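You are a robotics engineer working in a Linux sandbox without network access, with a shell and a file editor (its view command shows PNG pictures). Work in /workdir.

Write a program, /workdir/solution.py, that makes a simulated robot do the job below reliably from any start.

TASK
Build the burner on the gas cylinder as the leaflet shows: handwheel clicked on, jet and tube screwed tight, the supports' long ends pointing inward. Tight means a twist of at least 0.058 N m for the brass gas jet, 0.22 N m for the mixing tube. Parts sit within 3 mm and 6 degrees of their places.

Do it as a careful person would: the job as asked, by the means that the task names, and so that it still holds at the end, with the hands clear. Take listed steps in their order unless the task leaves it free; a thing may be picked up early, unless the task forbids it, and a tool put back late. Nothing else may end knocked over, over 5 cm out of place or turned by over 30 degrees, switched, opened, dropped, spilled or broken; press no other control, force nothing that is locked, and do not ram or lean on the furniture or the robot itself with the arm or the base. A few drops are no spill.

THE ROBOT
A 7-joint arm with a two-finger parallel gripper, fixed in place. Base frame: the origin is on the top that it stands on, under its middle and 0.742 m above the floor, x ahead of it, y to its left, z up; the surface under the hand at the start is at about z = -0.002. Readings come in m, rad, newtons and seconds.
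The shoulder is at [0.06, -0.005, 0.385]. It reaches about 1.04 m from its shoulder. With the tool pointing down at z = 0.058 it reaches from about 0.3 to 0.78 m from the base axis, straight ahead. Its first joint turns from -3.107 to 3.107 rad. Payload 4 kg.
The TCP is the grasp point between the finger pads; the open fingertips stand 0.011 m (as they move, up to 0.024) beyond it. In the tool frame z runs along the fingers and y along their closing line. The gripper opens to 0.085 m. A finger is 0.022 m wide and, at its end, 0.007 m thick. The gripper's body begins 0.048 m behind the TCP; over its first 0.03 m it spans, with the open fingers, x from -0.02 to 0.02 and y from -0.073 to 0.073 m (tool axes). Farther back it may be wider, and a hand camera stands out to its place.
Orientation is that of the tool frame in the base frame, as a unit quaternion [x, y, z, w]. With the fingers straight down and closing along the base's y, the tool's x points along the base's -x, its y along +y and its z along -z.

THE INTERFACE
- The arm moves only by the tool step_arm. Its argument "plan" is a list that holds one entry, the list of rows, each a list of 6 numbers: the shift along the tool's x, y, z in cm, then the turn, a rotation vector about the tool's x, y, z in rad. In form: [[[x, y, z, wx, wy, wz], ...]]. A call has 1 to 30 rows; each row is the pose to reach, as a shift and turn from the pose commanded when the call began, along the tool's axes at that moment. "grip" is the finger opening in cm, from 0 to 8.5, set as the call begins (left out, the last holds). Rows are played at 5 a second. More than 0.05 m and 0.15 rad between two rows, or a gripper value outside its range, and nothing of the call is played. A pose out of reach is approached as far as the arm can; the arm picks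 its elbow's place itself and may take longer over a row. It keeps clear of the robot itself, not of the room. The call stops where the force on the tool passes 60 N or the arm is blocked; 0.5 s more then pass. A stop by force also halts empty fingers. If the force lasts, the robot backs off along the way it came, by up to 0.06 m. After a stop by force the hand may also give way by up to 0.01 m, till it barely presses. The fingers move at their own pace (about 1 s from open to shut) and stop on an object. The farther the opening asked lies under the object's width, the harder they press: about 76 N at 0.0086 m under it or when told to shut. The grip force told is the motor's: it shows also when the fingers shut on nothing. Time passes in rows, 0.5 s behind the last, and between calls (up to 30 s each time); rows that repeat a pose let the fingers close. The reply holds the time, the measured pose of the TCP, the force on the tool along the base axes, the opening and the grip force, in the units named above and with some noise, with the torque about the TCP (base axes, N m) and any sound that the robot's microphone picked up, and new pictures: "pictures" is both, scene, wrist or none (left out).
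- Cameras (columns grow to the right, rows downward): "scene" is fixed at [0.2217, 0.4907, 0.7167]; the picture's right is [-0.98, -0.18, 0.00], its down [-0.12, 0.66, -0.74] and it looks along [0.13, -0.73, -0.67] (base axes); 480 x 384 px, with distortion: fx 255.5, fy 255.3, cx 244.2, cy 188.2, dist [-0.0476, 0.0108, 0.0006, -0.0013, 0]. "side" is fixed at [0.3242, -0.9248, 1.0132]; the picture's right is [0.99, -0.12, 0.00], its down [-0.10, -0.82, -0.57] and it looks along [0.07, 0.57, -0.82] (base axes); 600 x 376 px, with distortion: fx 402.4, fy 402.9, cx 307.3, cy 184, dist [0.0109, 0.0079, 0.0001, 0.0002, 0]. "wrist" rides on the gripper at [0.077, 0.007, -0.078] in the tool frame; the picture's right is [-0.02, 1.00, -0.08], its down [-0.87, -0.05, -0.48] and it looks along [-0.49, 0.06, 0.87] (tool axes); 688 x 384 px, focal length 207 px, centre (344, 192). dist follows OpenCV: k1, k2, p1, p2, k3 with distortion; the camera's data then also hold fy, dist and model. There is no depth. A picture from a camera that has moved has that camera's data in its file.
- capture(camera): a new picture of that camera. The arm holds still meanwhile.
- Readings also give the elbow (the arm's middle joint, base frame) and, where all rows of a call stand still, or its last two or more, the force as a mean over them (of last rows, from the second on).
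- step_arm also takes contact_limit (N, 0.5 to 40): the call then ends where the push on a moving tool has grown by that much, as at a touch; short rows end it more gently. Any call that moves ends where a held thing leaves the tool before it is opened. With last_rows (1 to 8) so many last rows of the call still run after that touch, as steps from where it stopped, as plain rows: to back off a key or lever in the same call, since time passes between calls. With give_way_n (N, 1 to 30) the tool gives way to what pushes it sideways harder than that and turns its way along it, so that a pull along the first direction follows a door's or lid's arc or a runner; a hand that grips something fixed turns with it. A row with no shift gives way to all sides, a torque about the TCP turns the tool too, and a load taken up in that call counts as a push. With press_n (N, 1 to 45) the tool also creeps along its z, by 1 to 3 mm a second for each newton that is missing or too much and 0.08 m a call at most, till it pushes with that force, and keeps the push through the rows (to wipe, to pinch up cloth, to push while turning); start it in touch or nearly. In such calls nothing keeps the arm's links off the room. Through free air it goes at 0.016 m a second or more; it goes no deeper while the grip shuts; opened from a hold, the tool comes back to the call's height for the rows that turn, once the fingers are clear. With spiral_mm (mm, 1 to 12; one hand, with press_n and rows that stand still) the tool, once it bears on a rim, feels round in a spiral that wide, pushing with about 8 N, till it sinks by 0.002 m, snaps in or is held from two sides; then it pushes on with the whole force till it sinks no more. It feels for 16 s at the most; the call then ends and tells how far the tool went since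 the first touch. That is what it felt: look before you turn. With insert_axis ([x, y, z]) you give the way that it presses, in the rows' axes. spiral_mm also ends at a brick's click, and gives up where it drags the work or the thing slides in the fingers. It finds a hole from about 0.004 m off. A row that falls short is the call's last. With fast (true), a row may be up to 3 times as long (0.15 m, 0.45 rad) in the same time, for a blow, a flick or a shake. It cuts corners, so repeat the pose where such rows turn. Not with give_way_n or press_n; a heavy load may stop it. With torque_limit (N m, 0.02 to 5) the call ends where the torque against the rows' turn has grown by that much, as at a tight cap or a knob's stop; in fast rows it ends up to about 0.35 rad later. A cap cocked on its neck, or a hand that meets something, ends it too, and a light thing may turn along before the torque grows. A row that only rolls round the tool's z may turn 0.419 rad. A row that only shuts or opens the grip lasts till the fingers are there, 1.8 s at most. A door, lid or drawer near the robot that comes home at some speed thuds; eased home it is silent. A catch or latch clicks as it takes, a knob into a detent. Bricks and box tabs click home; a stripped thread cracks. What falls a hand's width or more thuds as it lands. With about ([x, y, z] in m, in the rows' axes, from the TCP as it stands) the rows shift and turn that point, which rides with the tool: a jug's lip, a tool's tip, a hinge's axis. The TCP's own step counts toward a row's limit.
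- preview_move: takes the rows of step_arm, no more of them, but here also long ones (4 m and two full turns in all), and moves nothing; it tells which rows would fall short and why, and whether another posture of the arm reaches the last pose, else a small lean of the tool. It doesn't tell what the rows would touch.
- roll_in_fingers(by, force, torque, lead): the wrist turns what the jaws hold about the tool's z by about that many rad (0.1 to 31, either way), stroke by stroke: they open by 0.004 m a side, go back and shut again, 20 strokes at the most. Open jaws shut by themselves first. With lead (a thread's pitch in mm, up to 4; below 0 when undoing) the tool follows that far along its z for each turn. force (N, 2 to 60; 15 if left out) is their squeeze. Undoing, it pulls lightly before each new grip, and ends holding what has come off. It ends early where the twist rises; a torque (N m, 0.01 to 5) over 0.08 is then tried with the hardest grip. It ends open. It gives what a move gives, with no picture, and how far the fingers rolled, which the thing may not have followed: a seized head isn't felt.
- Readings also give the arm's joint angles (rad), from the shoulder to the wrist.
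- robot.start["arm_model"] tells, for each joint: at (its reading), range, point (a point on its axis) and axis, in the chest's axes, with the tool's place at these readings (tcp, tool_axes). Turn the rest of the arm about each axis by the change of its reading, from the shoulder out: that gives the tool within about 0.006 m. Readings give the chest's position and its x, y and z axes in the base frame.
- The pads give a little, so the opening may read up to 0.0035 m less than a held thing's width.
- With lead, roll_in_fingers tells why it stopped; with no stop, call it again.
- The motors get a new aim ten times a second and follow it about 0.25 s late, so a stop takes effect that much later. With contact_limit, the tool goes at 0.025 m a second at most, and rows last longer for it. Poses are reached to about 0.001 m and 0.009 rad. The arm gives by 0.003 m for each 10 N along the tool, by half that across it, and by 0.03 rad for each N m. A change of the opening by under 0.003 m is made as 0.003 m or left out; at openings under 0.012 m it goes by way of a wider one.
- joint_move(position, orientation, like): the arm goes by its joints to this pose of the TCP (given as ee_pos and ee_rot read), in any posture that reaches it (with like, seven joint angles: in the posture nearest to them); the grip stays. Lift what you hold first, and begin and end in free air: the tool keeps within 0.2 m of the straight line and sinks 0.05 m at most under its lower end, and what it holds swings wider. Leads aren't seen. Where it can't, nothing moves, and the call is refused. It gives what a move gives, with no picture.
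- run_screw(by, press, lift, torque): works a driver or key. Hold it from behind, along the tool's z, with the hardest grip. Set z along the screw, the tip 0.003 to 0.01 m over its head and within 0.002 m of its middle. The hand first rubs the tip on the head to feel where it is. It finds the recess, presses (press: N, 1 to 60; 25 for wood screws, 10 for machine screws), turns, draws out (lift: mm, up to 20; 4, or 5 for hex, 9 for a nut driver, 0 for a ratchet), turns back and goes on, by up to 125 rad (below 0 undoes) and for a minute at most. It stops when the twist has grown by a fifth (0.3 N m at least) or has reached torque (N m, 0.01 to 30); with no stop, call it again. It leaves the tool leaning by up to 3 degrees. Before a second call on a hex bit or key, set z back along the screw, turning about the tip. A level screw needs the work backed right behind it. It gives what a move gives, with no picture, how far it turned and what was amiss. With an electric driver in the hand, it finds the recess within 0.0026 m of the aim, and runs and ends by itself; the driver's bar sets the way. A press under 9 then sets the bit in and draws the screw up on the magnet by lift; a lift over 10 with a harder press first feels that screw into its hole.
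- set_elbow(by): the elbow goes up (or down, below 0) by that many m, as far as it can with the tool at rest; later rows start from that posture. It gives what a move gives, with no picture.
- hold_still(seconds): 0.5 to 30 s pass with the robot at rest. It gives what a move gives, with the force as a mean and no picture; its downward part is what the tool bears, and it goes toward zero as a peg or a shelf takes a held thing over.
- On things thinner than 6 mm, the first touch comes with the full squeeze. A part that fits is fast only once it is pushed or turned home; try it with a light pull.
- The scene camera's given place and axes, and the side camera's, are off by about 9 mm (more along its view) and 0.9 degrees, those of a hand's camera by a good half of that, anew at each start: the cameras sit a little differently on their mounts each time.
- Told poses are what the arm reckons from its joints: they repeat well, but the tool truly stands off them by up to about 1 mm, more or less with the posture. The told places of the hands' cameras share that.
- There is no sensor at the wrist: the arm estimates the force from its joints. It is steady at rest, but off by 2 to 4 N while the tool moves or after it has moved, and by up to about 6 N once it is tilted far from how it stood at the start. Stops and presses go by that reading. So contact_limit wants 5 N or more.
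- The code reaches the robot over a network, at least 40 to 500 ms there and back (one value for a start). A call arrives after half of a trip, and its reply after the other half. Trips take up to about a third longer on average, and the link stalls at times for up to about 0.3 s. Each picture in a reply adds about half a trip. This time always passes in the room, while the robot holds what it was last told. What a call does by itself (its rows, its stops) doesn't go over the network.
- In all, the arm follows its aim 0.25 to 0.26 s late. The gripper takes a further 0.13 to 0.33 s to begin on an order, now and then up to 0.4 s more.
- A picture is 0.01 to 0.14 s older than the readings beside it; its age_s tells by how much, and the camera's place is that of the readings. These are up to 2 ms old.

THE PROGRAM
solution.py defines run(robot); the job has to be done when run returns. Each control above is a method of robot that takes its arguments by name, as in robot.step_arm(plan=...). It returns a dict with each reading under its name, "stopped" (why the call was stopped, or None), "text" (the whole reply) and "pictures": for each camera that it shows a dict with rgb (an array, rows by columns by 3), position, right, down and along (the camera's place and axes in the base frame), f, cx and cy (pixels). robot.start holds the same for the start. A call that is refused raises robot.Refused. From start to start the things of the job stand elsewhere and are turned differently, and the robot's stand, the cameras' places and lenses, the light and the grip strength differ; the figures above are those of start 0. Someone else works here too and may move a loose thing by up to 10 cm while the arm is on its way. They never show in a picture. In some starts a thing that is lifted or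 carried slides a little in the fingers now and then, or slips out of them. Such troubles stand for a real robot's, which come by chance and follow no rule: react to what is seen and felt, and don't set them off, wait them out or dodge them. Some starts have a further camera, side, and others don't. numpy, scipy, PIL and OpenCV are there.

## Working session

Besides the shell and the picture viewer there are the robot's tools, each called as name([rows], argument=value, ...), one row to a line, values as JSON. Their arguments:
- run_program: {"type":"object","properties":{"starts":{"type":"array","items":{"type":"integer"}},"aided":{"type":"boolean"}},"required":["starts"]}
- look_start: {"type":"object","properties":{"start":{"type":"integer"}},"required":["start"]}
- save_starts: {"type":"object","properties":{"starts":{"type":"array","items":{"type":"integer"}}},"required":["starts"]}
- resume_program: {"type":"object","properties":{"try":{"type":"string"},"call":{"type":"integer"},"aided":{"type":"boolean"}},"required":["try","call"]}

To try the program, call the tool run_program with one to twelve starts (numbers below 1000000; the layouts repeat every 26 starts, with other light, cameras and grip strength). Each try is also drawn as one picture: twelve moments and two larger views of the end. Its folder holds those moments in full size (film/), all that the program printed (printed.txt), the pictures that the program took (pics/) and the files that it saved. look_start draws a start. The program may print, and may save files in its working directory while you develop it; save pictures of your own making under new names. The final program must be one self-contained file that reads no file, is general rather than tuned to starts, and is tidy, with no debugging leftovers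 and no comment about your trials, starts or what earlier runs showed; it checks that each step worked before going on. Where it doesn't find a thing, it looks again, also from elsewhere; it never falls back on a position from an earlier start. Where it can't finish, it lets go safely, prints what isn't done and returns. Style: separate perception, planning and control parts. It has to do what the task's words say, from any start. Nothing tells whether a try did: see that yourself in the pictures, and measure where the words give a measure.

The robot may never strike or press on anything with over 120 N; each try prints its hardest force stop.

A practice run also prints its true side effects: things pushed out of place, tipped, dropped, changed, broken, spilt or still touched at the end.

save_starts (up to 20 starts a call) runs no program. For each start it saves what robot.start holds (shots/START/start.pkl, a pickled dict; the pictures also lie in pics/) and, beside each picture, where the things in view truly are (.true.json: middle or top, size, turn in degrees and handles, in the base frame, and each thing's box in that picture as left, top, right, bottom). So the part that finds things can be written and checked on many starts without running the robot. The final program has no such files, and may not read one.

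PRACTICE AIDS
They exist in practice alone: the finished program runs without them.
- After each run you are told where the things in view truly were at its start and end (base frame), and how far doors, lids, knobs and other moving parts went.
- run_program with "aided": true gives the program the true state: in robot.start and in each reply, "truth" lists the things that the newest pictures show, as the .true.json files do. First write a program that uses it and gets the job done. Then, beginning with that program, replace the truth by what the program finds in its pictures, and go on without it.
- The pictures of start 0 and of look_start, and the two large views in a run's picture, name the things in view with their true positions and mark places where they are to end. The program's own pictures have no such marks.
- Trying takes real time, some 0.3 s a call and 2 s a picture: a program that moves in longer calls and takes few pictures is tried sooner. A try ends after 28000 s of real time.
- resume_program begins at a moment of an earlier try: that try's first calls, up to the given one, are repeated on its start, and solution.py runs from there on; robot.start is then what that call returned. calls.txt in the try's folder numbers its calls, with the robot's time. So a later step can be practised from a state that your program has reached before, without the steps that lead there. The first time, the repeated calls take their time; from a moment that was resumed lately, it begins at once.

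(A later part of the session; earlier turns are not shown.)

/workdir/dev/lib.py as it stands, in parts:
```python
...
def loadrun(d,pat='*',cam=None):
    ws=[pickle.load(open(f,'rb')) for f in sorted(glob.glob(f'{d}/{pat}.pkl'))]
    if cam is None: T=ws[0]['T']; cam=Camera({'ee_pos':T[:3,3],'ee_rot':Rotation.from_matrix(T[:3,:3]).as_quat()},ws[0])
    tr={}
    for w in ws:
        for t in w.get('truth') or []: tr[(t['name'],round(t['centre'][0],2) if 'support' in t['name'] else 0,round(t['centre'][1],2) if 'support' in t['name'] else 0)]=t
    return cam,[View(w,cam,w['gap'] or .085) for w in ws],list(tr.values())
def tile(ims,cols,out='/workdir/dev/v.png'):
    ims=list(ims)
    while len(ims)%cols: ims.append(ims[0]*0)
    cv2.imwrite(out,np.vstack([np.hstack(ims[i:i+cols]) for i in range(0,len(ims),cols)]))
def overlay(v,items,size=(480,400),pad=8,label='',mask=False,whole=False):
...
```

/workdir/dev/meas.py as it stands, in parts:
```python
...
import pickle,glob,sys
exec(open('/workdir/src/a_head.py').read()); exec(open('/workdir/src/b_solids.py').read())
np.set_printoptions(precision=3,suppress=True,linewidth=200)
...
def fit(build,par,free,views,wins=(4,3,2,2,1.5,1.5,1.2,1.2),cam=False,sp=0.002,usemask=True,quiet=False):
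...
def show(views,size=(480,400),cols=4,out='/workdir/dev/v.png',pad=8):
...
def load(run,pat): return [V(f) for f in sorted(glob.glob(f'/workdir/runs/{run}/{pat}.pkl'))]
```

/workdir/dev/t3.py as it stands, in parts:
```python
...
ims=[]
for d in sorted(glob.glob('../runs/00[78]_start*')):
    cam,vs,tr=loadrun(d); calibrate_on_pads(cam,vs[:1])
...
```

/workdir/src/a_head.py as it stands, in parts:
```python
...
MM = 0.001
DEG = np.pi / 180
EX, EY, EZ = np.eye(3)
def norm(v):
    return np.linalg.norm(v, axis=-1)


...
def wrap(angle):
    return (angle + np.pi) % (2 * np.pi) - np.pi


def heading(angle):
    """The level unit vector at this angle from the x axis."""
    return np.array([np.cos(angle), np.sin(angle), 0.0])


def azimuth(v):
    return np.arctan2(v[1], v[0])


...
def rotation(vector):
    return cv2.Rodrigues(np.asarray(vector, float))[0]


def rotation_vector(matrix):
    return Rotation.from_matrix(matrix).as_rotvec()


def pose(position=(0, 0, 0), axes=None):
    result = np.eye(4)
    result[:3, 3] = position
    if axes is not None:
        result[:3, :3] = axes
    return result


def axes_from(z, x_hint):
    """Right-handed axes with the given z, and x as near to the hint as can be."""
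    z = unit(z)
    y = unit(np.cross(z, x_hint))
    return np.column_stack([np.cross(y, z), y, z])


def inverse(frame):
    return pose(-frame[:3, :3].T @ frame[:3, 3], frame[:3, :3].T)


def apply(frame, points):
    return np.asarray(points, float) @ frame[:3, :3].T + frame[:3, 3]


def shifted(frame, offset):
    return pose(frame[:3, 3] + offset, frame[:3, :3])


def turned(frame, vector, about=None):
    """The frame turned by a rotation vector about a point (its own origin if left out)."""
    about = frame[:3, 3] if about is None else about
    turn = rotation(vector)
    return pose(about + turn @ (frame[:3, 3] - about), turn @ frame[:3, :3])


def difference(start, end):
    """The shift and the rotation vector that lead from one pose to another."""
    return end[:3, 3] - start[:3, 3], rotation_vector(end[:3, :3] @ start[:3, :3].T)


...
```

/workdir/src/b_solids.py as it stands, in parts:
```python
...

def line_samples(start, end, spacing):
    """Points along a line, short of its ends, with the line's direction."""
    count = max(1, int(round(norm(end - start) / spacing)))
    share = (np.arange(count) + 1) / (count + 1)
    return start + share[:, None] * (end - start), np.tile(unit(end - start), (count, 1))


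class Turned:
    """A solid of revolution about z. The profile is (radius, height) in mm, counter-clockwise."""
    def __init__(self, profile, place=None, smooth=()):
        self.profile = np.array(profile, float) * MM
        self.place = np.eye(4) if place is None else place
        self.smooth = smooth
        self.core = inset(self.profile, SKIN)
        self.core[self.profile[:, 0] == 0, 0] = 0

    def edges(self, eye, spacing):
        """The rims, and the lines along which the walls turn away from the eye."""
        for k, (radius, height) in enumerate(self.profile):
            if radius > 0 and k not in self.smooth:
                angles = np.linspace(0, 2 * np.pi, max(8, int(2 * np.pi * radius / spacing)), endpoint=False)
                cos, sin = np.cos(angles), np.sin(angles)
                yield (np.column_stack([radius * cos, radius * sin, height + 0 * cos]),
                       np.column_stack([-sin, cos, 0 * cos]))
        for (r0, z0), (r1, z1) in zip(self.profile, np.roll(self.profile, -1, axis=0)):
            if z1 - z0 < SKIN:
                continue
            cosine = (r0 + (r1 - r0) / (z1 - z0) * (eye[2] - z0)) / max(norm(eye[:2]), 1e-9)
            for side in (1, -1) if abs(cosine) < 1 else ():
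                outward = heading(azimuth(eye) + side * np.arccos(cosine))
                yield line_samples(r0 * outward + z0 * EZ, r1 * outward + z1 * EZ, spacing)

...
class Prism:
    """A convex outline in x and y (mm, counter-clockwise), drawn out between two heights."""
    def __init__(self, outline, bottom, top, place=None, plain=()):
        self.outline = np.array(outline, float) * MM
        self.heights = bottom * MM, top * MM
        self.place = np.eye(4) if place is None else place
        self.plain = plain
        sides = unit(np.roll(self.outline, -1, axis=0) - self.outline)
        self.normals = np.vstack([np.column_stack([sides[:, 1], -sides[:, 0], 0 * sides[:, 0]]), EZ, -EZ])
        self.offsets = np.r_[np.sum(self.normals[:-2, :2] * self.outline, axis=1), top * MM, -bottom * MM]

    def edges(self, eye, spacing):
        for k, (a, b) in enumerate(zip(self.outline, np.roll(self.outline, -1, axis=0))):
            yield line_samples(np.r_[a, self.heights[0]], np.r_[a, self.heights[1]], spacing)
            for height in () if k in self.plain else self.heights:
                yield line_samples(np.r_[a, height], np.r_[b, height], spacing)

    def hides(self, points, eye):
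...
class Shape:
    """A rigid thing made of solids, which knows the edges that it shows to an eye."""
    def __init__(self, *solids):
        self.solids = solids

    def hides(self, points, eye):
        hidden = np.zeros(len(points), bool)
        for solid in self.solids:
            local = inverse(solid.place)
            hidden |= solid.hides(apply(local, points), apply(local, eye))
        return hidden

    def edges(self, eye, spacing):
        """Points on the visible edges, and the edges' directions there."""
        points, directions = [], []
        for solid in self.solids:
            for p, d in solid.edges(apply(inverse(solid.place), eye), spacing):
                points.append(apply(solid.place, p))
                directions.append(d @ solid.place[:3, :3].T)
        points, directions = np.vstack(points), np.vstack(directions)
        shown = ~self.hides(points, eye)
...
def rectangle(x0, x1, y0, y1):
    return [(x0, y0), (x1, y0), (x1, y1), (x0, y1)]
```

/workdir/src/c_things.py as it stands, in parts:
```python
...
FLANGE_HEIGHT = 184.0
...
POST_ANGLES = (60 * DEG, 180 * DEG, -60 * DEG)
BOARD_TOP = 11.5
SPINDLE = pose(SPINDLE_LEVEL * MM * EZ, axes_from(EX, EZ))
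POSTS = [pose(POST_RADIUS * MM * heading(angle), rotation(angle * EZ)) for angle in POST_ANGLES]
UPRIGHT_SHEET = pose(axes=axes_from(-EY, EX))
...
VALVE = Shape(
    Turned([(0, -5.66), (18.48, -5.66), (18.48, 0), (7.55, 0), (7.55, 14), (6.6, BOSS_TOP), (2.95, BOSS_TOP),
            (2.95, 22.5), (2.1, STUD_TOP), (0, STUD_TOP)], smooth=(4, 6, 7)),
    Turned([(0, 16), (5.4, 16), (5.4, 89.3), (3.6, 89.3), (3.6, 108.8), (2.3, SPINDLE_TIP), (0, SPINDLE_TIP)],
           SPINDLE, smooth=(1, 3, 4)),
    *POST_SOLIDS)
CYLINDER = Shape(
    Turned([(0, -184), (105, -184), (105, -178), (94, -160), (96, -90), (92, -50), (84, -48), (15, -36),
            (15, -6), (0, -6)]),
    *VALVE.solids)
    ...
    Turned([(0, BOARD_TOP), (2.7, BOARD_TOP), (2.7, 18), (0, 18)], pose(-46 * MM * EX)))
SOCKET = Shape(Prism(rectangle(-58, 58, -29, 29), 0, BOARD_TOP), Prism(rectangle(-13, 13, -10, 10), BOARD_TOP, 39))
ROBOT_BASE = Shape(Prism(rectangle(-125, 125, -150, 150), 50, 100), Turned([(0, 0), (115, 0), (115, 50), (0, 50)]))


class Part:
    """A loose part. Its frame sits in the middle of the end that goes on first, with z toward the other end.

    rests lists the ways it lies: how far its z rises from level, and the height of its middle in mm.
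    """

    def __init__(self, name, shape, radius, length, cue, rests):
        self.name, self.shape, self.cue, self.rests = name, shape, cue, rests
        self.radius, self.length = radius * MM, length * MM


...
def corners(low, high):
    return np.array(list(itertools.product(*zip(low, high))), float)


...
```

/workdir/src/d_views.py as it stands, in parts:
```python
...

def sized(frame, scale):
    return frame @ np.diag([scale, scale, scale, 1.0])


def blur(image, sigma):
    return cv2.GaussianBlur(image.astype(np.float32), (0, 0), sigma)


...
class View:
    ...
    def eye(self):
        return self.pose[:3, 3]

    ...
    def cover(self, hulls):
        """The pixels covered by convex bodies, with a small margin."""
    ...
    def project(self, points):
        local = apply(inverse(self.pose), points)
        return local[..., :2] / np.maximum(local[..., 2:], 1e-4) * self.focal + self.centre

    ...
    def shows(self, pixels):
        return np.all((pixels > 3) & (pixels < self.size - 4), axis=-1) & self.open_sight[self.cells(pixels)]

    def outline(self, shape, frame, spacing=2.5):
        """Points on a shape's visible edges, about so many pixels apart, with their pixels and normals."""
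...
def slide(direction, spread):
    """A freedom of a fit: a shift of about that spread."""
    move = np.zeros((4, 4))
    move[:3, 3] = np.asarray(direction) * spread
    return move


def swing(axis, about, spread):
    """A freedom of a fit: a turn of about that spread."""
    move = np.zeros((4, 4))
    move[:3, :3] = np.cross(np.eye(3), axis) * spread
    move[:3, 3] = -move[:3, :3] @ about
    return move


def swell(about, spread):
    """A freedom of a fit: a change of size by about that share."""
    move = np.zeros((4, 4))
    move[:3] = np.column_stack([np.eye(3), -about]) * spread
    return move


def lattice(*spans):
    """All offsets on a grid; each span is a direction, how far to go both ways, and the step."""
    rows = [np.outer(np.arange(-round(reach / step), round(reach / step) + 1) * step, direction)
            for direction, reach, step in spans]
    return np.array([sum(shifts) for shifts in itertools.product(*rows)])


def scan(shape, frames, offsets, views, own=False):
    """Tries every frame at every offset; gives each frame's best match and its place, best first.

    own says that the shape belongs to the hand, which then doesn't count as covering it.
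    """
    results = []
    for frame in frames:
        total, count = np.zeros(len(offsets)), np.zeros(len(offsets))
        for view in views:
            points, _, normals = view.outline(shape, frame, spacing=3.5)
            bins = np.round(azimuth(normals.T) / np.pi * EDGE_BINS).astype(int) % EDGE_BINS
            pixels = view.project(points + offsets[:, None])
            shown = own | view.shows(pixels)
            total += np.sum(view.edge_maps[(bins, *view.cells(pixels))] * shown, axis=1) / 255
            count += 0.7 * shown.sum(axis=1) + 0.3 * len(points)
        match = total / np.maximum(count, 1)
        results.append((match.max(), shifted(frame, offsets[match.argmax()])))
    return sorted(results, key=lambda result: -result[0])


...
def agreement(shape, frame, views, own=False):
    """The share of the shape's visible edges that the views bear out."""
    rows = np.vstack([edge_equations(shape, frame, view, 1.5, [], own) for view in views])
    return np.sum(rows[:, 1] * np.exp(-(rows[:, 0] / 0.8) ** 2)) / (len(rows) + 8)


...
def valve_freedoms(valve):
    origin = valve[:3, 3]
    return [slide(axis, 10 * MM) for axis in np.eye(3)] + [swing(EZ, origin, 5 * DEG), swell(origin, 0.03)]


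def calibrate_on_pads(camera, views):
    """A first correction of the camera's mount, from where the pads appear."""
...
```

View /workdir/dev/v.png

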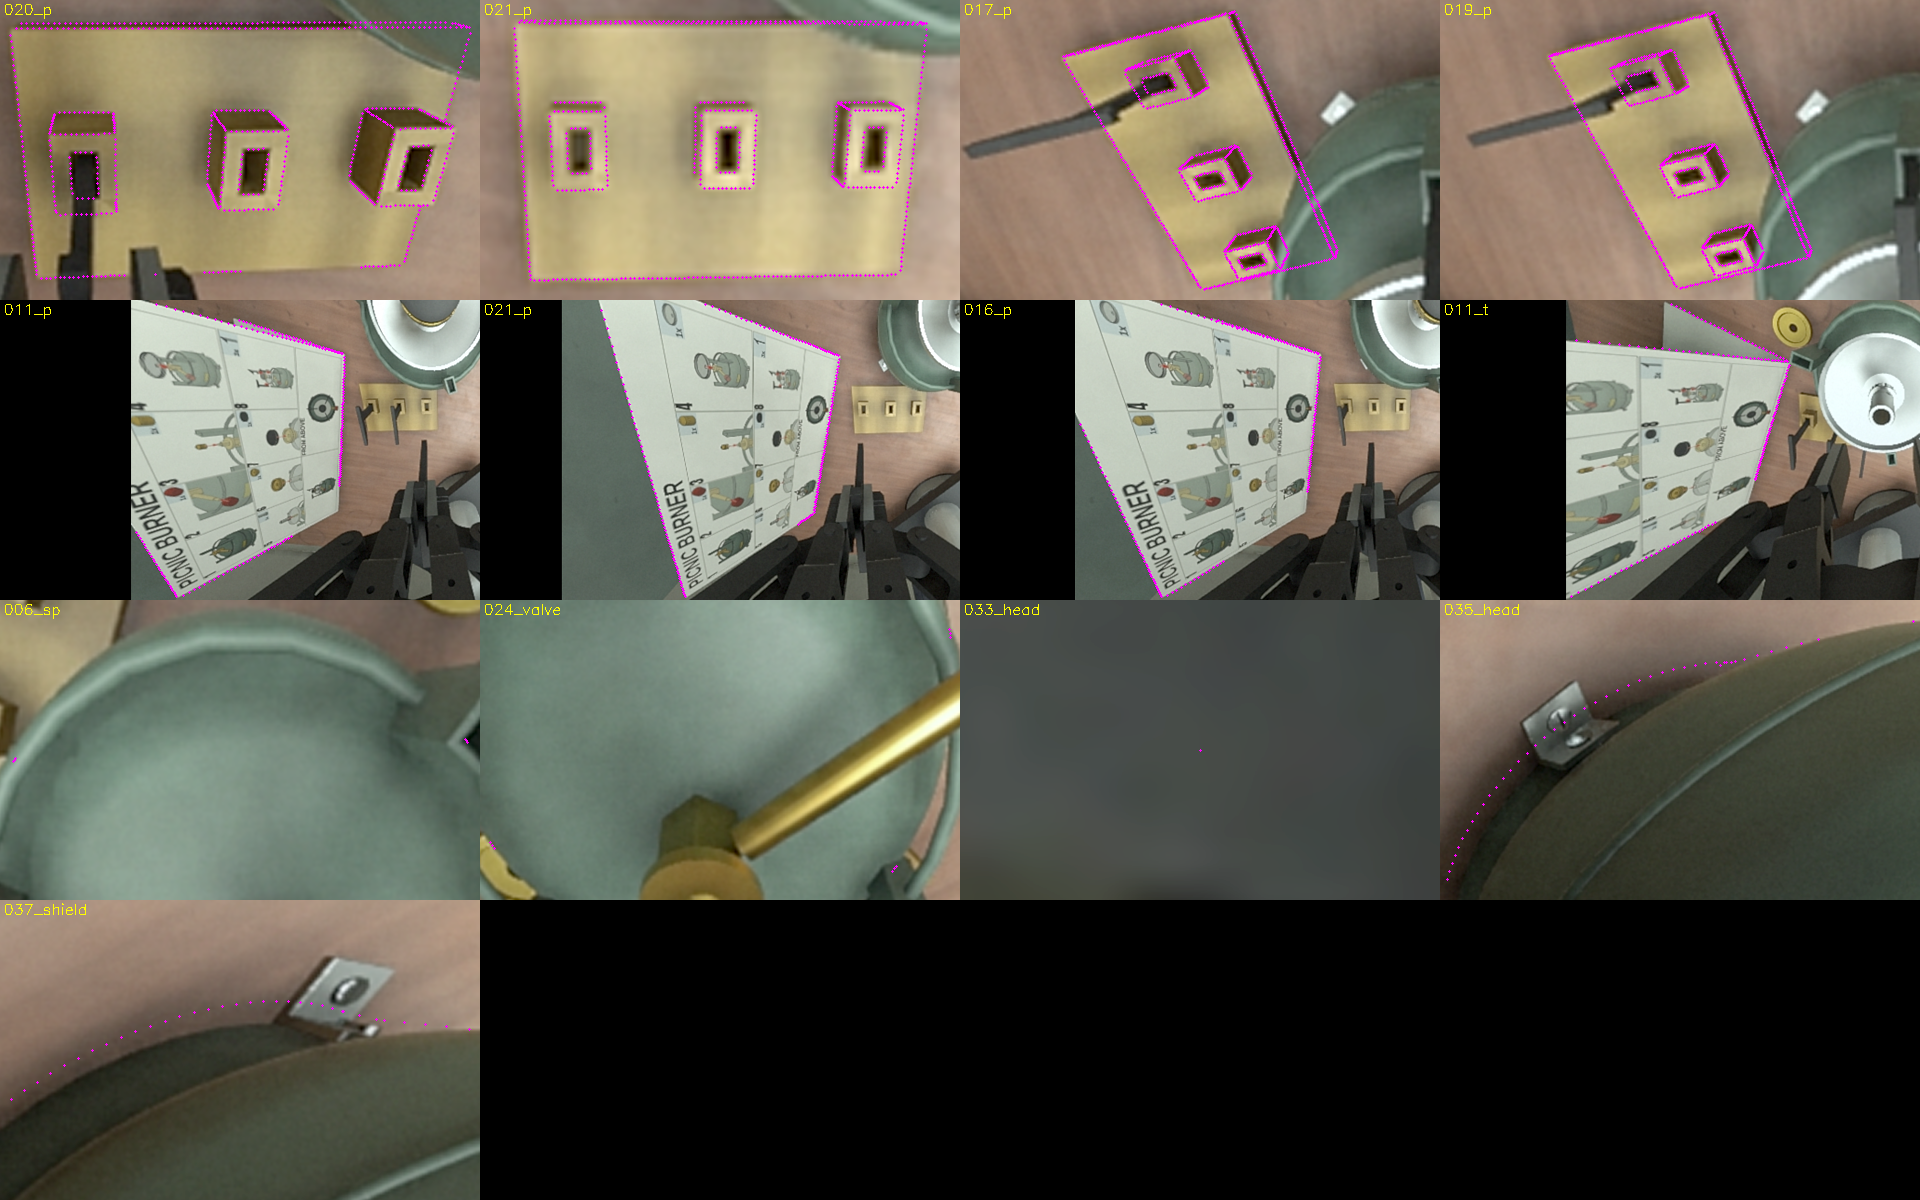

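```bash
cd /workdir && python - <<'EOF'
s=open('src/a_head.py').read()
s=s.replace('''def inverse(frame):
    return pose(-frame[:3, :3].T @ frame[:3, 3], frame[:3, :3].T)
''','''def inverse(frame):
    return np.linalg.inv(frame)


def sized(frame, scale):
    """The frame with its axes stretched: the frame of a thing carries the thing's size."""
    return frame @ np.diag([scale, scale, scale, 1.0])


def rigid(frame):
    return sized(frame, 1 / norm(frame[:3, 0]))
''')
s=s.replace("rotation_vector(end[:3, :3] @ start[:3, :3].T)","rotation_vector(rigid(end)[:3, :3] @ rigid(start)[:3, :3].T)")
s+='''

def around(count):
    """So many angles, evenly spread over a full turn."""
    return np.arange(count) * 2 * np.pi / count


def lattice(*spans):
    """All offsets on a grid; each span is a direction, how far to go both ways, and the step."""
    offsets = np.zeros((1, 3))
    for direction, reach, step in spans:
        row = np.outer(np.arange(-round(reach / step), round(reach / step) + 1) * step, direction)
        offsets = (offsets[:, None] + row).reshape(-1, 3)
    return offsets
'''
open('src/a_head.py','w').write(s)

s=open('src/d_views.py').read()
a=s.index('def sized('); b=s.index('def blur(')
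s=s[:a]+s[b:]
a=s.index('def lattice('); b=s.index('def scan(')
s=s[:a]+s[b:]
open('src/d_views.py','w').write(s)

s=open('src/b_solids.py').read()
s=s.replace('''def line_samples(''','''def polygon_distance(points, polygon):
    """How far points in a plane lie outside a polygon (below 0 inside)."""
    sides = np.roll(polygon, -1, axis=0) - polygon
    x, y = points[..., :1] - polygon[:, 0], points[..., 1:] - polygon[:, 1]
    share = np.clip((x * sides[:, 0] + y * sides[:, 1]) / np.sum(sides ** 2, axis=1), 0, 1)
    gap = np.hypot(x - share * sides[:, 0], y - share * sides[:, 1]).min(axis=-1)
    crossed = ((y >= 0) != (y >= sides[:, 1])) & ((x * sides[:, 1] < y * sides[:, 0]) == (sides[:, 1] > 0))
    return np.where(crossed.sum(axis=-1) % 2, -gap, gap)


def line_samples(''',1)
s=s.replace('''        self.core[self.profile[:, 0] == 0, 0] = 0
''','''        self.core[self.profile[:, 0] == 0, 0] = 0
        self.corners = np.array([r * heading(angle) + z * EZ for r, z in self.profile for angle in around(16)])

    def distance(self, points):
        return polygon_distance(np.stack([norm(points[..., :2]) + 1e-9, points[..., 2]], axis=-1), self.profile)
''')
s=s.replace('''top * MM, -bottom * MM]
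''','''top * MM, -bottom * MM]
        self.corners = np.array([(x, y, z) for x, y in self.outline for z in self.heights])

    def distance(self, points):
        aside = polygon_distance(points[..., :2], self.outline)
        beyond = np.maximum(self.heights[0] - points[..., 2], points[..., 2] - self.heights[1])
        return np.where((aside > 0) & (beyond > 0), np.hypot(aside, beyond), np.maximum(aside, beyond))
''')
s=s.replace('''    def edges(self, eye, spacing):
        return [line_samples''','''    def distance(self, points):
        return np.full(points.shape[:-1], np.inf)

    def edges(self, eye, spacing):
        return [line_samples''')
s=s.replace('''        self.solids = solids

''','''        self.solids = solids
        self.hulls = [apply(solid.place, solid.corners) for solid in solids]
        self.corners = np.vstack(self.hulls)
        self.middle = (self.corners.min(axis=0) + self.corners.max(axis=0)) / 2
        self.reach = norm(self.corners - self.middle).max()

    def distance(self, points):
        return np.min([solid.distance(apply(inverse(solid.place), points)) for solid in self.solids], axis=0)

    @functools.cached_property
    def filling(self):
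        """About a hundred points spread through the shape."""
        points = self.middle + lattice(*[(axis, self.reach, self.reach / 16) for axis in rotation((0.3, 0.2, 0.1))])
        points = points[self.distance(points) < 0]
        return points[np.linspace(0, len(points) - 1, 100).astype(int)]

''')
open('src/b_solids.py','w').write(s)

s=open('src/c_things.py').read()
a=s.index('SOCKET = '); b=s.index('ROBOT_BASE')
s=s[:a]+'''SLOTS = [pose(np.array([6.9, y, 0]) * MM) for y in (-58.1, 0, 58.1)]
BLOCK = Shape(Prism(rectangle(-50.4, 50.4, -81.6, 81.6), 0, BLOCK_TOP),
              *[Prism(rectangle(-14.6, 14.6, -10.6, 10.6), BLOCK_TOP, 38.5, slot) for slot in SLOTS])
LEAFLET = Shape(Prism([(-93, 0), (93, 0), (55, 258)], -206, 206, pose(axes=axes_from(EX, EY)), plain=(1,)))
'''+s[b:]
s=s.replace("BOARD_TOP = 11.5\n","BOARD_TOP = 11.5\nBLOCK_TOP = 13.4\n")
s=s.replace("(105, -184), (105, -178), (94, -160), (96, -90)","(100, -184), (100, -180), (86, -168), (96, -130), (96, -90)")
open('src/c_things.py','w').write(s)
EOF
cat > dev/t5.py <<'EOF'
from lib import *
RB=Shape(Prism(rectangle(-90,90,-140,140),70,100),Turned([(0,0),(115,0),(115,15),(0,15)]),Turned([(0,100),(20,100),(20,700),(0,700)],pose((-.06,.11,0))))
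ims=[]
for d in ('007_start27','007_start28','007_start32','007_start36','008_start42','008_start45','008_start39','008_start48'):
    cam,vs,tr=loadrun('../runs/'+d); calibrate_on_pads(cam,vs[:2])
    v=max(vs,key=lambda v:v.shows(v.outline(ROBOT_BASE,np.eye(4))[1]).sum())
    ims.append(overlay(v,[(RB,pose((0,0,-.005)))],(480,330)))
tile(ims,4)
EOF
cd dev && python t5.py
```

```text
(no output)
```

View /workdir/dev/v.png

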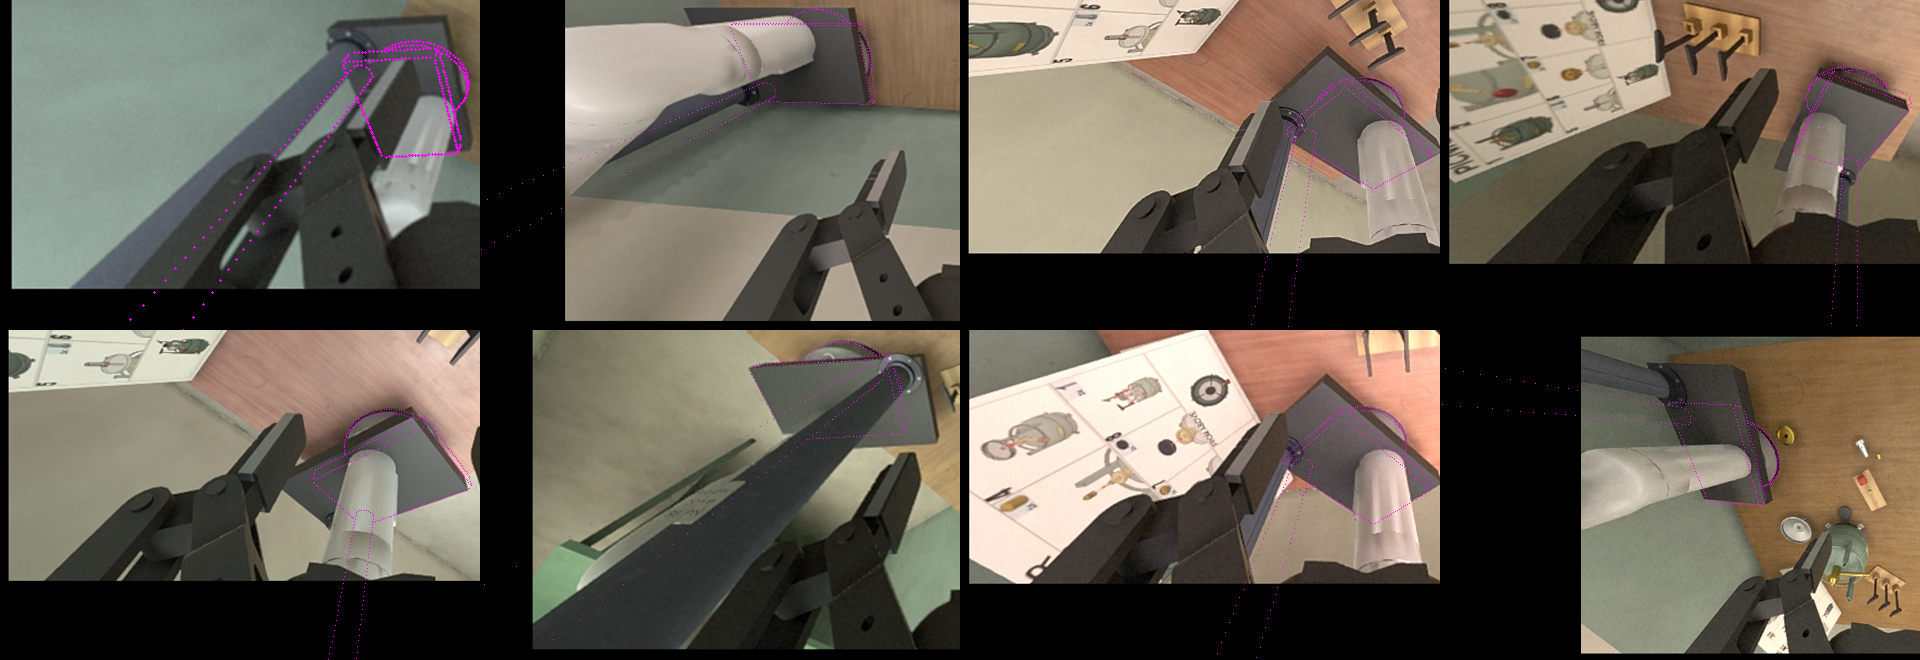

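```bash
cd /workdir/dev && cat > m5.py <<'EOF'
import lib
from meas import *
import copy
vs=[]
for d in ('007_start27','007_start28','007_start32','007_start36','008_start42','008_start45','008_start39','008_start48','007_start29','007_start34','008_start40'):
    cam,ls,tr=lib.loadrun('../runs/'+d); lib.calibrate_on_pads(cam,ls[:2]); ms=load(d,'*')
    if '45' in d: print([l.tool[:3,3].round(2) for l in ls])
    for l,m in zip(ls,ms):
        m.told=l.pose; m.mask=~l.open_sight
        if l.shows(l.outline(lib.ROBOT_BASE,np.eye(4))[1]).mean()>.5: vs.append(m)
def b(p,v): return Shape(Prism(rectangle(p['x0'],p['x1'],p['y0'],p['y1']),p['z0'],p['z1']),Turned([(0,0),(p['r'],0),(p['r'],15),(0,15)]),Turned([(0,130),(p['pr'],130),(p['pr'],500),(0,500)],pose((p['px']*MM,p['py']*MM,0)),smooth=(1,2))),pose()
p=fit(b,dict(x0=-120,x1=90,y0=-140,y1=205,z0=65,z1=95,r=115,pr=27,px=-85,py=150),'x0 x1 y0 y1 z0 z1 r pr px py'.split(),vs,wins=(10,8,6,4,3,3,2,2),sp=.006)
show(vs[::3][:8],size=(480,300),cols=4)
EOF
python m5.py
```

```text
[array([-0.11,  0.36,  0.46]), array([-0.12,  0.36,  0.46]), array([-0.11,  0.36,  0.46]), array([-0.11,  0.36,  0.45]), array([-0.11,  0.36,  0.45]), array([0.24, 0.37, 0.33]), array([0.27, 0.5 , 0.33]), array([0.28, 0.5 , 0.33])]
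{'x0': -90.02, 'x1': 90.87, 'y0': -130.03, 'y1': 216.35, 'z0': 68.17, 'z1': 101.6, 'r': 118.1, 'pr': 22.56, 'px': -79.7, 'py': 156.04} rms [1.08 0.87 0.93 1.02 0.77 0.61 0.83 0.92 1.14 1.08 0.63 0.9  0.86 0.85 0.76 0.73 0.91 0.81 1.1  1.13 1.18 0.69 0.79 0.75 0.96 0.95 0.99 0.96 1.   0.68 0.83 0.98 0.91 0.54 0.59 0.81 0.76 0.67 0.66
 1.05 0.81 0.75 0.66 0.63 0.63 1.   0.9  1.11 0.78 1.01]
```

View /workdir/dev/v.png

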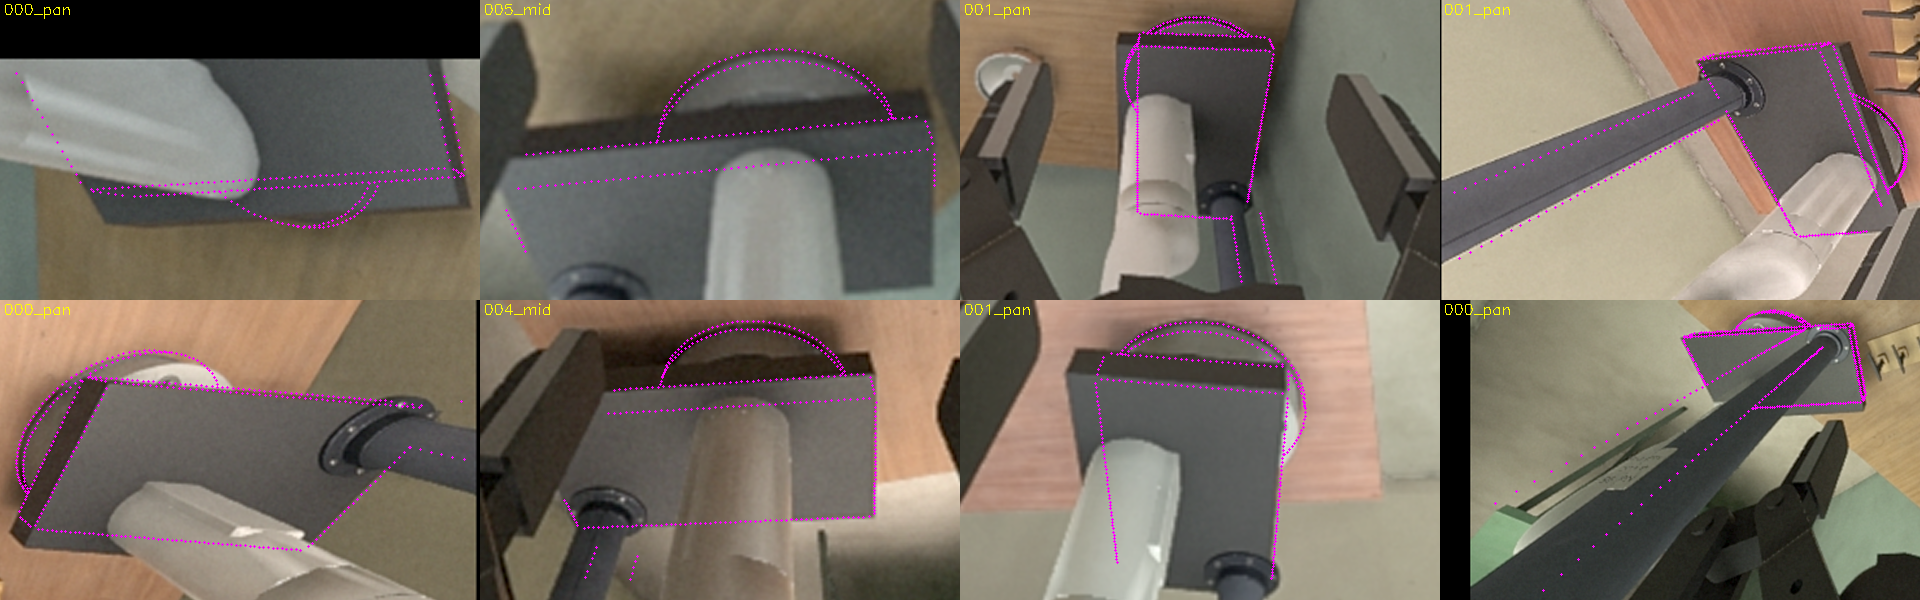

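```bash
cd /workdir/dev && sed -i 's/x0=-120,x1=90,y0=-140,y1=205,z0=65,z1=95,r=115,pr=27,px=-85,py=150/x0=-90,x1=120,y0=-130,y1=216,z0=70,z1=100,r=118,pr=25,px=-60,py=165/' m5.py && python m5.py | tail -2 | cut -c1-200
cat > ../src/e_scene.py <<'EOF'


class Thing:
    """Something in the room, with the room to leave round it."""

    def __init__(self, shape, frame, margin=0.0, part=None):
        self.shape, self.frame, self.margin, self.part = shape, frame, margin, part

    @property
    def middle(self):
        return apply(self.frame, self.shape.middle)

    def hulls(self):
        return [apply(self.frame, hull) for hull in self.shape.hulls]

    def distance(self, points):
        return self.shape.distance(apply(inverse(self.frame), points)) - self.margin

    def hides(self, points, eye):
        local = inverse(self.frame)
        return self.shape.hides(apply(local, points), apply(local, eye))


class Palette:
    """The colours of the wooden table and of the dull room in this light, and cues measured against them."""

    def __init__(self, views):
        tones = np.vstack([view.tones[view.open_sight][::7] for view in views])
        hues = tones[tones[:, 2] > np.percentile(tones[:, 2], 15), :2]
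        warmth = hues @ (2, 1)
        self.room, self.table = (np.median(hues[np.abs(warmth - level) < 0.05], axis=0)
                                 for level in np.percentile(warmth, (15, 95)))
        for _ in range(5):
            wooden = self.woodiness(hues) > WOOD_SHARE
            self.room, self.table = np.median(hues[~wooden], axis=0), np.median(hues[wooden], axis=0)

    def woodiness(self, tones):
        """0 for the room's colour, 1 for the table's."""
        way = (self.table - self.room) * (4, 1)
        return (tones[..., :2] - self.room) @ way / ((self.table - self.room) @ way)


class Chart:
    """A square grid over the table, on which level planes are drawn as seen from straight above."""

    def __init__(self, middle, reach, cell):
        self.corner, self.cell, self.count = np.asarray(middle)[:2] - reach, cell, int(2 * reach / cell)

    def points(self, cells, height):
        """The points at (column, row) cells."""
        flat = self.corner + np.asarray(cells) * self.cell
        return np.concatenate([flat, np.full(flat.shape[:-1] + (1,), height)], axis=-1)

    def grid(self, height):
        return self.points(np.dstack(np.meshgrid(*[np.arange(self.count)] * 2)), height)

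    def draw(self, view, image, height, sight):
        """The image laid on the plane at this height, and which cells the pixels in sight cover."""
        pixels = view.project(self.grid(height))
        shown = view.shows(pixels) & sight[view.cells(pixels)]
        return cv2.remap(image.astype(np.float32), pixels.astype(np.float32), None, cv2.INTER_LINEAR), shown

    def peaks(self, response, spacing, count, height):
        """The points with the strongest response, at least a spacing apart."""
        tops = (response > 0) & (response == ndimage.maximum_filter(response, int(2 * spacing / self.cell) + 1))
        order = np.argsort(-response[tops])[:count]
        return self.points(np.argwhere(tops)[order, ::-1], height), response[tops][order]


WOOD_SHARE = 0.6
ROOM = Chart((0, 0), 1.4, 10 * MM)


def wood_votes(views, palette, height):
    """For each cell of the room's chart: 1 where the views show wood behind it, -1 where they don't."""
    total = count = 0
    for view in views:
        wood, shown = ROOM.draw(view, palette.woodiness(view.tones) > WOOD_SHARE, height, view.open_sight)
        total, count = total + (2 * wood - 1) * shown, count + shown
    return total / np.maximum(count, 1)


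def find_table(views, palette):
    """The corners of the table top, counter-clockwise."""
    labels, _ = ndimage.label(ndimage.binary_opening(wood_votes(views, palette, 0.0) > -0.5, iterations=2))
    areas = np.bincount(labels.ravel())[1:]
    cells = np.argwhere(np.isin(labels, 1 + np.flatnonzero(areas > 0.1 * areas.max())))[:, ::-1]
    return ROOM.points(cv2.boxPoints(cv2.minAreaRect(cells.astype(np.float32))), 0.0)[:, :2]


def stencil(outline, rim):
    """A filter for the room's chart that wants no wood inside an outline, and wood in a rim round it."""
    distance = polygon_distance(Chart((0, 0), 0.305, ROOM.cell).grid(0.0)[..., :2] + ROOM.cell / 2, outline)
    inside, beside = distance < 0, (distance > rim[0]) & (distance < rim[1])
    return beside / beside.sum() - 2 * inside / inside.sum()


def find_cylinder(views, palette):
    """The valve's frame, roughly, or None."""
    body = 0.08 * np.column_stack([np.cos(around(16)), np.sin(around(16))])
    response = cv2.filter2D(wood_votes(views, palette, 0.09), -1, stencil(body, (0.04, 0.08)))
    rings = []
    for spot in ROOM.peaks(response, 0.08, 5, FLANGE_HEIGHT * MM)[0]:
        offsets = lattice((EX, 51 * MM, 3 * MM), (EY, 51 * MM, 3 * MM), (EZ, 30 * MM, 7.5 * MM))
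        rings += scan(RING, [pose(spot - 8 * MM * EZ)], offsets, views)
    for _, ring in sorted(rings, key=lambda result: -result[0])[:2]:
        offsets = lattice((EX, 4 * MM, 2 * MM), (EY, 4 * MM, 2 * MM), (EZ, 6 * MM, 6 * MM))
        for _, frame in scan(VALVE, [turned(ring, angle * EZ) for angle in around(120)], offsets, views)[:1]:
            frame = fit(VALVE, frame, views, valve_freedoms(frame))
            print('cyl', [round(r[0], 2) for r in rings], round(agreement(VALVE, frame, views), 2), end=' ')
            if agreement(VALVE, frame, views) > 0.2:
                return frame
    return None


def wood_share(shape, frame, views, palette):
    """The share of the shape that would lie where the views show the bare table."""
    wooden = []
    for view in views:
        pixels = view.project(apply(frame, shape.filling))
        wooden.extend(palette.woodiness(view.tones[view.cells(pixels[view.shows(pixels)])]) > WOOD_SHARE)
    return np.mean(wooden) if wooden else 1.0


def find_leaflet(views, palette, table, things):
    """The frame of the leaflet's stand, or None."""
    votes, floor = wood_votes(views, palette, 0.0), ROOM.grid(0.0)
    votes[polygon_distance(floor[..., :2], table) > 0] *= 0.4
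    for thing in things:
        votes[thing.distance(floor + 0.08 * EZ) < 0.02] = 0.5
    footprint = np.array(rectangle(-0.2, 0.2, -0.09, 0.09))
    tries = []
    for angle in around(72)[:36]:
        turn = rotation(angle * EZ)
        response = cv2.filter2D(votes, -1, stencil(footprint @ turn[:2, :2].T, (0.015, 0.04)))
        tries += [(strength, pose(spot, turn)) for spot, strength in zip(*ROOM.peaks(response, 0.05, 2, 0.0))]
    results = []
    for _, frame in sorted(tries, key=lambda result: -result[0])[:8]:
        for frame in (frame, turned(frame, np.pi * EZ)):
            origin = frame[:3, 3]
            moves = [slide(EX, 0.03), slide(EY, 0.03), slide(EZ, 2 * MM), swing(EZ, origin, 8 * DEG), swell(origin, 0.01)]
            frame = fit(LEAFLET, frame, views, moves, windows=(16, 12, 8, 5, 3, 2))
            results.append((agreement(LEAFLET, frame, views) - wood_share(LEAFLET, frame, views, palette), frame))
    print('leaf', np.sort([r[0] for r in results])[::-1][:8].round(2), end=' ')
    merit, frame = max(results, key=lambda result: result[0])
    return frame if merit > 0.0 else None
EOF
python - <<'EOF'
s=open('../src/c_things.py').read()
a=s.index('ROBOT_BASE'); b=s.index('class Part')
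s=s[:a]+'''ROBOT_STAND = Shape(
    Prism(rectangle(-90, 122, -130, 217), 68, 102),
    Turned([(0, -10), (118, -10), (118, 15), (70, 15), (70, 102), (50, 102), (50, 430), (0, 430)]),
    Turned([(0, 102), (26, 102), (26, 1200), (0, 1200)], pose((-60 * MM, 165 * MM, 0))))


'''+s[b:]
s=s.replace("CYLINDER = Shape(","RING = Shape(Turned([(84, -50), (91, -50), (91, -47), (84, -47)]), VALVE.solids[0])\nCYLINDER = Shape(")
open('../src/c_things.py','w').write(s)
EOF
cat > t6.py <<'EOF'
from lib import *
ims=[]
for d in sorted(glob.glob('../runs/00[78]_start*')):
    cam,vs,tr=loadrun(d); calibrate_on_pads(cam,vs[:2]); t=time.time(); print(d[-2:],end=' ')
    pv=vs[:4]; pal=Palette(pv); tab=find_table(pv,pal); val=find_cylinder(pv,pal); print(round(time.time()-t,1),end=' ')
    th=[Thing(ROBOT_STAND,pose())]+([Thing(CYLINDER,val)] if val is not None else [])
    lf=find_leaflet(pv,pal,tab,th)
    L=[t for t in tr if t['name']=='leaflet']
    print(round(time.time()-t,1),(lf[:2,3]-L[0]['centre'][:2]).round(3)/MM if L else '',round(wrap(azimuth(lf[:,0])-L[0]['yaw']*DEG)/DEG,1) if L else '',round(norm(lf[:3,0])-L[0]['size'][0]/.41,2) if L else '')
    pickle.dump((cam.mount,val,lf,tab),open('/tmp/sc%s.pk'%d[-2:],'wb'))
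    im=cv2.cvtColor((wood_votes(pv,pal,0)*100+100).astype(np.uint8),cv2.COLOR_GRAY2BGR); C=lambda p:np.round((p[:,:2]-ROOM.corner)/ROOM.cell).astype(np.int32)
    cv2.polylines(im,[C(tab)],True,(0,255,0))
    for x in th+[Thing(LEAFLET,lf)]:
        for h in x.hulls(): cv2.polylines(im,[cv2.convexHull(C(h))],True,(255,0,255))
    im=im[20:260,90:].copy(); cv2.putText(im,d[-2:],(3,14),0,0.5,(0,255,255),1); ims.append(im)
tile(ims,8)
EOF
python t6.py
```

```text
{'x0': -90.11, 'x1': 120.33, 'y0': -129.91, 'y1': 216.29, 'z0': 68.81, 'z1': 101.63, 'r': 118.01, 'pr': 25.55, 'px': -56.33, 'py': 170.01} rms [0.64 0.79 0.83 0.84 0.8  0.59 0.65 0.89 1.02 0.68 0.42 0
 0.44 0.72 0.45 0.52 0.43 0.45 1.09 0.93 1.03 0.51 0.7 ]
27 cyl [np.float64(0.25), np.float64(0.16), np.float64(0.04), np.float64(0.05), np.float64(0.03)] 0.47 6.6 leaf [0.57 0.57 0.55 0.55 0.55 0.5  0.49 0.49] 7.6   
28 cyl [np.float64(0.49), np.float64(0.1), np.float64(0.14), np.float64(0.04), np.float64(0.03)] 0.6 7.8 leaf [0.81 0.81 0.81 0.81 0.43 0.43 0.4  0.25] 9.2 [ 1. -5.] -0.4 0.01
29 cyl [np.float64(0.47), np.float64(0.12), np.float64(0.11), np.float64(0.05), np.float64(0.05)] 0.74 7.3 leaf [0.67 0.67 0.66 0.66 0.48 0.47 0.47 0.45] 8.3 [-1. -2.] 0.9 -0.01
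30 cyl [np.float64(0.35), np.float64(0.14), np.float64(0.06), np.float64(0.1), np.float64(0.1)] 0.59 8.0 leaf [0.64 0.64 0.64 0.64 0.64 0.56 0.45 0.37] 9.7 [-5.  2.] -0.1 0.02
31 cyl [np.float64(0.37), np.float64(0.15), np.float64(0.13), np.float64(0.13), np.float64(0.06)] 0.62 8.4 leaf [0.39 0.38 0.33 0.32 0.32 0.31 0.3  0.3 ] 9.8 [ 368. -957.] -80.0 -0.06
32 cyl [np.float64(0.47), np.float64(0.11), np.float64(0.16), np.float64(0.04), np.float64(0.03)] 0.67 7.3 leaf [0.74 0.74 0.67 0.67 0.59 0.57 0.56 0.56] 8.5 [ 3. -4.] -0.3 -0.02
33 cyl [np.float64(0.55), np.float64(0.14), np.float64(0.12), np.float64(0.0), np.float64(0.03)] 0.67 6.8 leaf [0.55 0.55 0.55 0.55 0.39 0.3  0.28 0.23] 8.2 [-2. -6.] 0.4 0.01
34 cyl [np.float64(0.39), np.float64(0.13), np.float64(0.04), np.float64(0.03), np.float64(0.12)] 0.6 6.9 leaf [0.72 0.72 0.72 0.72 0.72 0.72 0.55 0.55] 8.0 [-1. -0.] 0.4 0.0
35 cyl [np.float64(0.45), np.float64(0.14), np.float64(0.09), np.float64(0.13), np.float64(0.04)] 0.6 7.7 leaf [0.6  0.6  0.6  0.55 0.55 0.54 0.52 0.51] 8.7 [-4. -0.] 0.5 0.0
36 cyl [np.float64(0.3), np.float64(0.13), np.float64(0.1), np.float64(0.02), np.float64(0.04)] 0.56 6.2 leaf [0.47 0.47 0.45 0.36 0.35 0.33 0.33 0.33] 7.1 [ 328. -696.] -178.6 0.04
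37 cyl [np.float64(0.47), np.float64(0.12), np.float64(0.13), np.float64(0.06), np.float64(0.07)] 0.74 8.1 leaf [0.65 0.65 0.61 0.55 0.54 0.54 0.48 0.48] 9.0 [1. 0.] 179.6 -0.02
38 cyl [np.float64(0.32), np.float64(0.16), np.float64(0.14), np.float64(0.03), np.float64(0.08)] 0.61 6.7 leaf [0.68 0.68 0.68 0.68 0.68 0.48 0.48 0.48] 7.5 [14. -3.] -0.9 -0.06
39 cyl [np.float64(0.35), np.float64(0.06), np.float64(0.06), np.float64(0.05), np.float64(0.16)] 0.58 5.9 leaf [0.43 0.43 0.42 0.42 0.39 0.38 0.34 0.34] 6.7   
40 cyl [np.float64(0.42), np.float64(0.13), np.float64(0.12), np.float64(0.06), np.float64(0.03)] 0.49 7.5 leaf [0.4  0.4  0.4  0.38 0.38 0.37 0.37 0.36] 8.4 [  4. -12.] -179.2 -0.06
41 cyl [np.float64(0.51), np.float64(0.15), np.float64(0.14), np.float64(0.07), np.float64(0.06)] 0.68 7.1 leaf [0.66 0.66 0.66 0.66 0.6  0.6  0.59 0.57] 8.1 [-5. -1.] 0.0 -0.01
42 cyl [np.float64(0.14), np.float64(0.35), np.float64(0.03), np.float64(0.04), np.float64(0.1)] 0.63 7.5 leaf [0.35 0.33 0.25 0.24 0.23 0.22 0.22 0.21] 8.5 [ -301. -1222.] 92.5 -0.08
43 cyl [np.float64(0.42), np.float64(0.14), np.float64(0.1), np.float64(0.06), np.float64(0.05)] 0.52 8.3 leaf [0.78 0.78 0.78 0.78 0.53 0.53 0.47 0.47] 9.5 [-3.  2.] -0.4 0.02
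44 cyl [np.float64(0.39), np.float64(0.13), np.float64(0.13), np.float64(0.04), np.float64(0.06)] 0.65 6.9 leaf [0.72 0.72 0.72 0.72 0.57 0.57 0.57 0.57] 7.8 [0. 2.] -0.2 -0.01
45 cyl [np.float64(0.34), np.float64(0.13), np.float64(0.14), np.float64(0.16), np.float64(0.03)] 0.57 7.2 leaf [0.65 0.65 0.48 0.48 0.48 0.47 0.47 0.47] 8.4 [ 2. -1.] -0.4 -0.0
46 cyl [np.float64(0.38), np.float64(0.15), np.float64(0.06), np.float64(0.07), np.float64(0.07)] 0.62 7.1 leaf [0.75 0.75 0.75 0.75 0.75 0.57 0.55 0.54] 8.2 [-0.  1.] 0.3 -0.0
47 cyl [np.float64(0.4), np.float64(0.15), np.float64(0.05), np.float64(0.12), np.float64(0.05)] 0.7 6.2 leaf [0.74 0.74 0.74 0.72 0.7  0.7  0.57 0.57] 7.0 [-493.  237.] -99.0 0.04
48 cyl [np.float64(0.38), np.float64(0.14), np.float64(0.04), np.float64(0.04), np.float64(0.11)] 0.65 5.8 leaf [0.69 0.69 0.61 0.61 0.61 0.6  0.51 0.51] 6.6 [ 430. -318.] -107.5 0.05
49 cyl [np.float64(0.4), np.float64(0.12), np.float64(0.14), np.float64(0.07), np.float64(0.04)] 0.69 7.4 leaf [0.71 0.71 0.71 0.71 0.44 0.41 0.39 0.39] 8.7 [-3. -2.] -0.4 -0.02
50 cyl [np.float64(0.43), np.float64(0.11), np.float64(0.14), np.float64(0.05), np.float64(0.05)] 0.64 6.2 leaf [0.69 0.69 0.54 0.54 0.38 0.38 0.35 0.34] 7.0 [4. 5.] 0.3 0.01
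```

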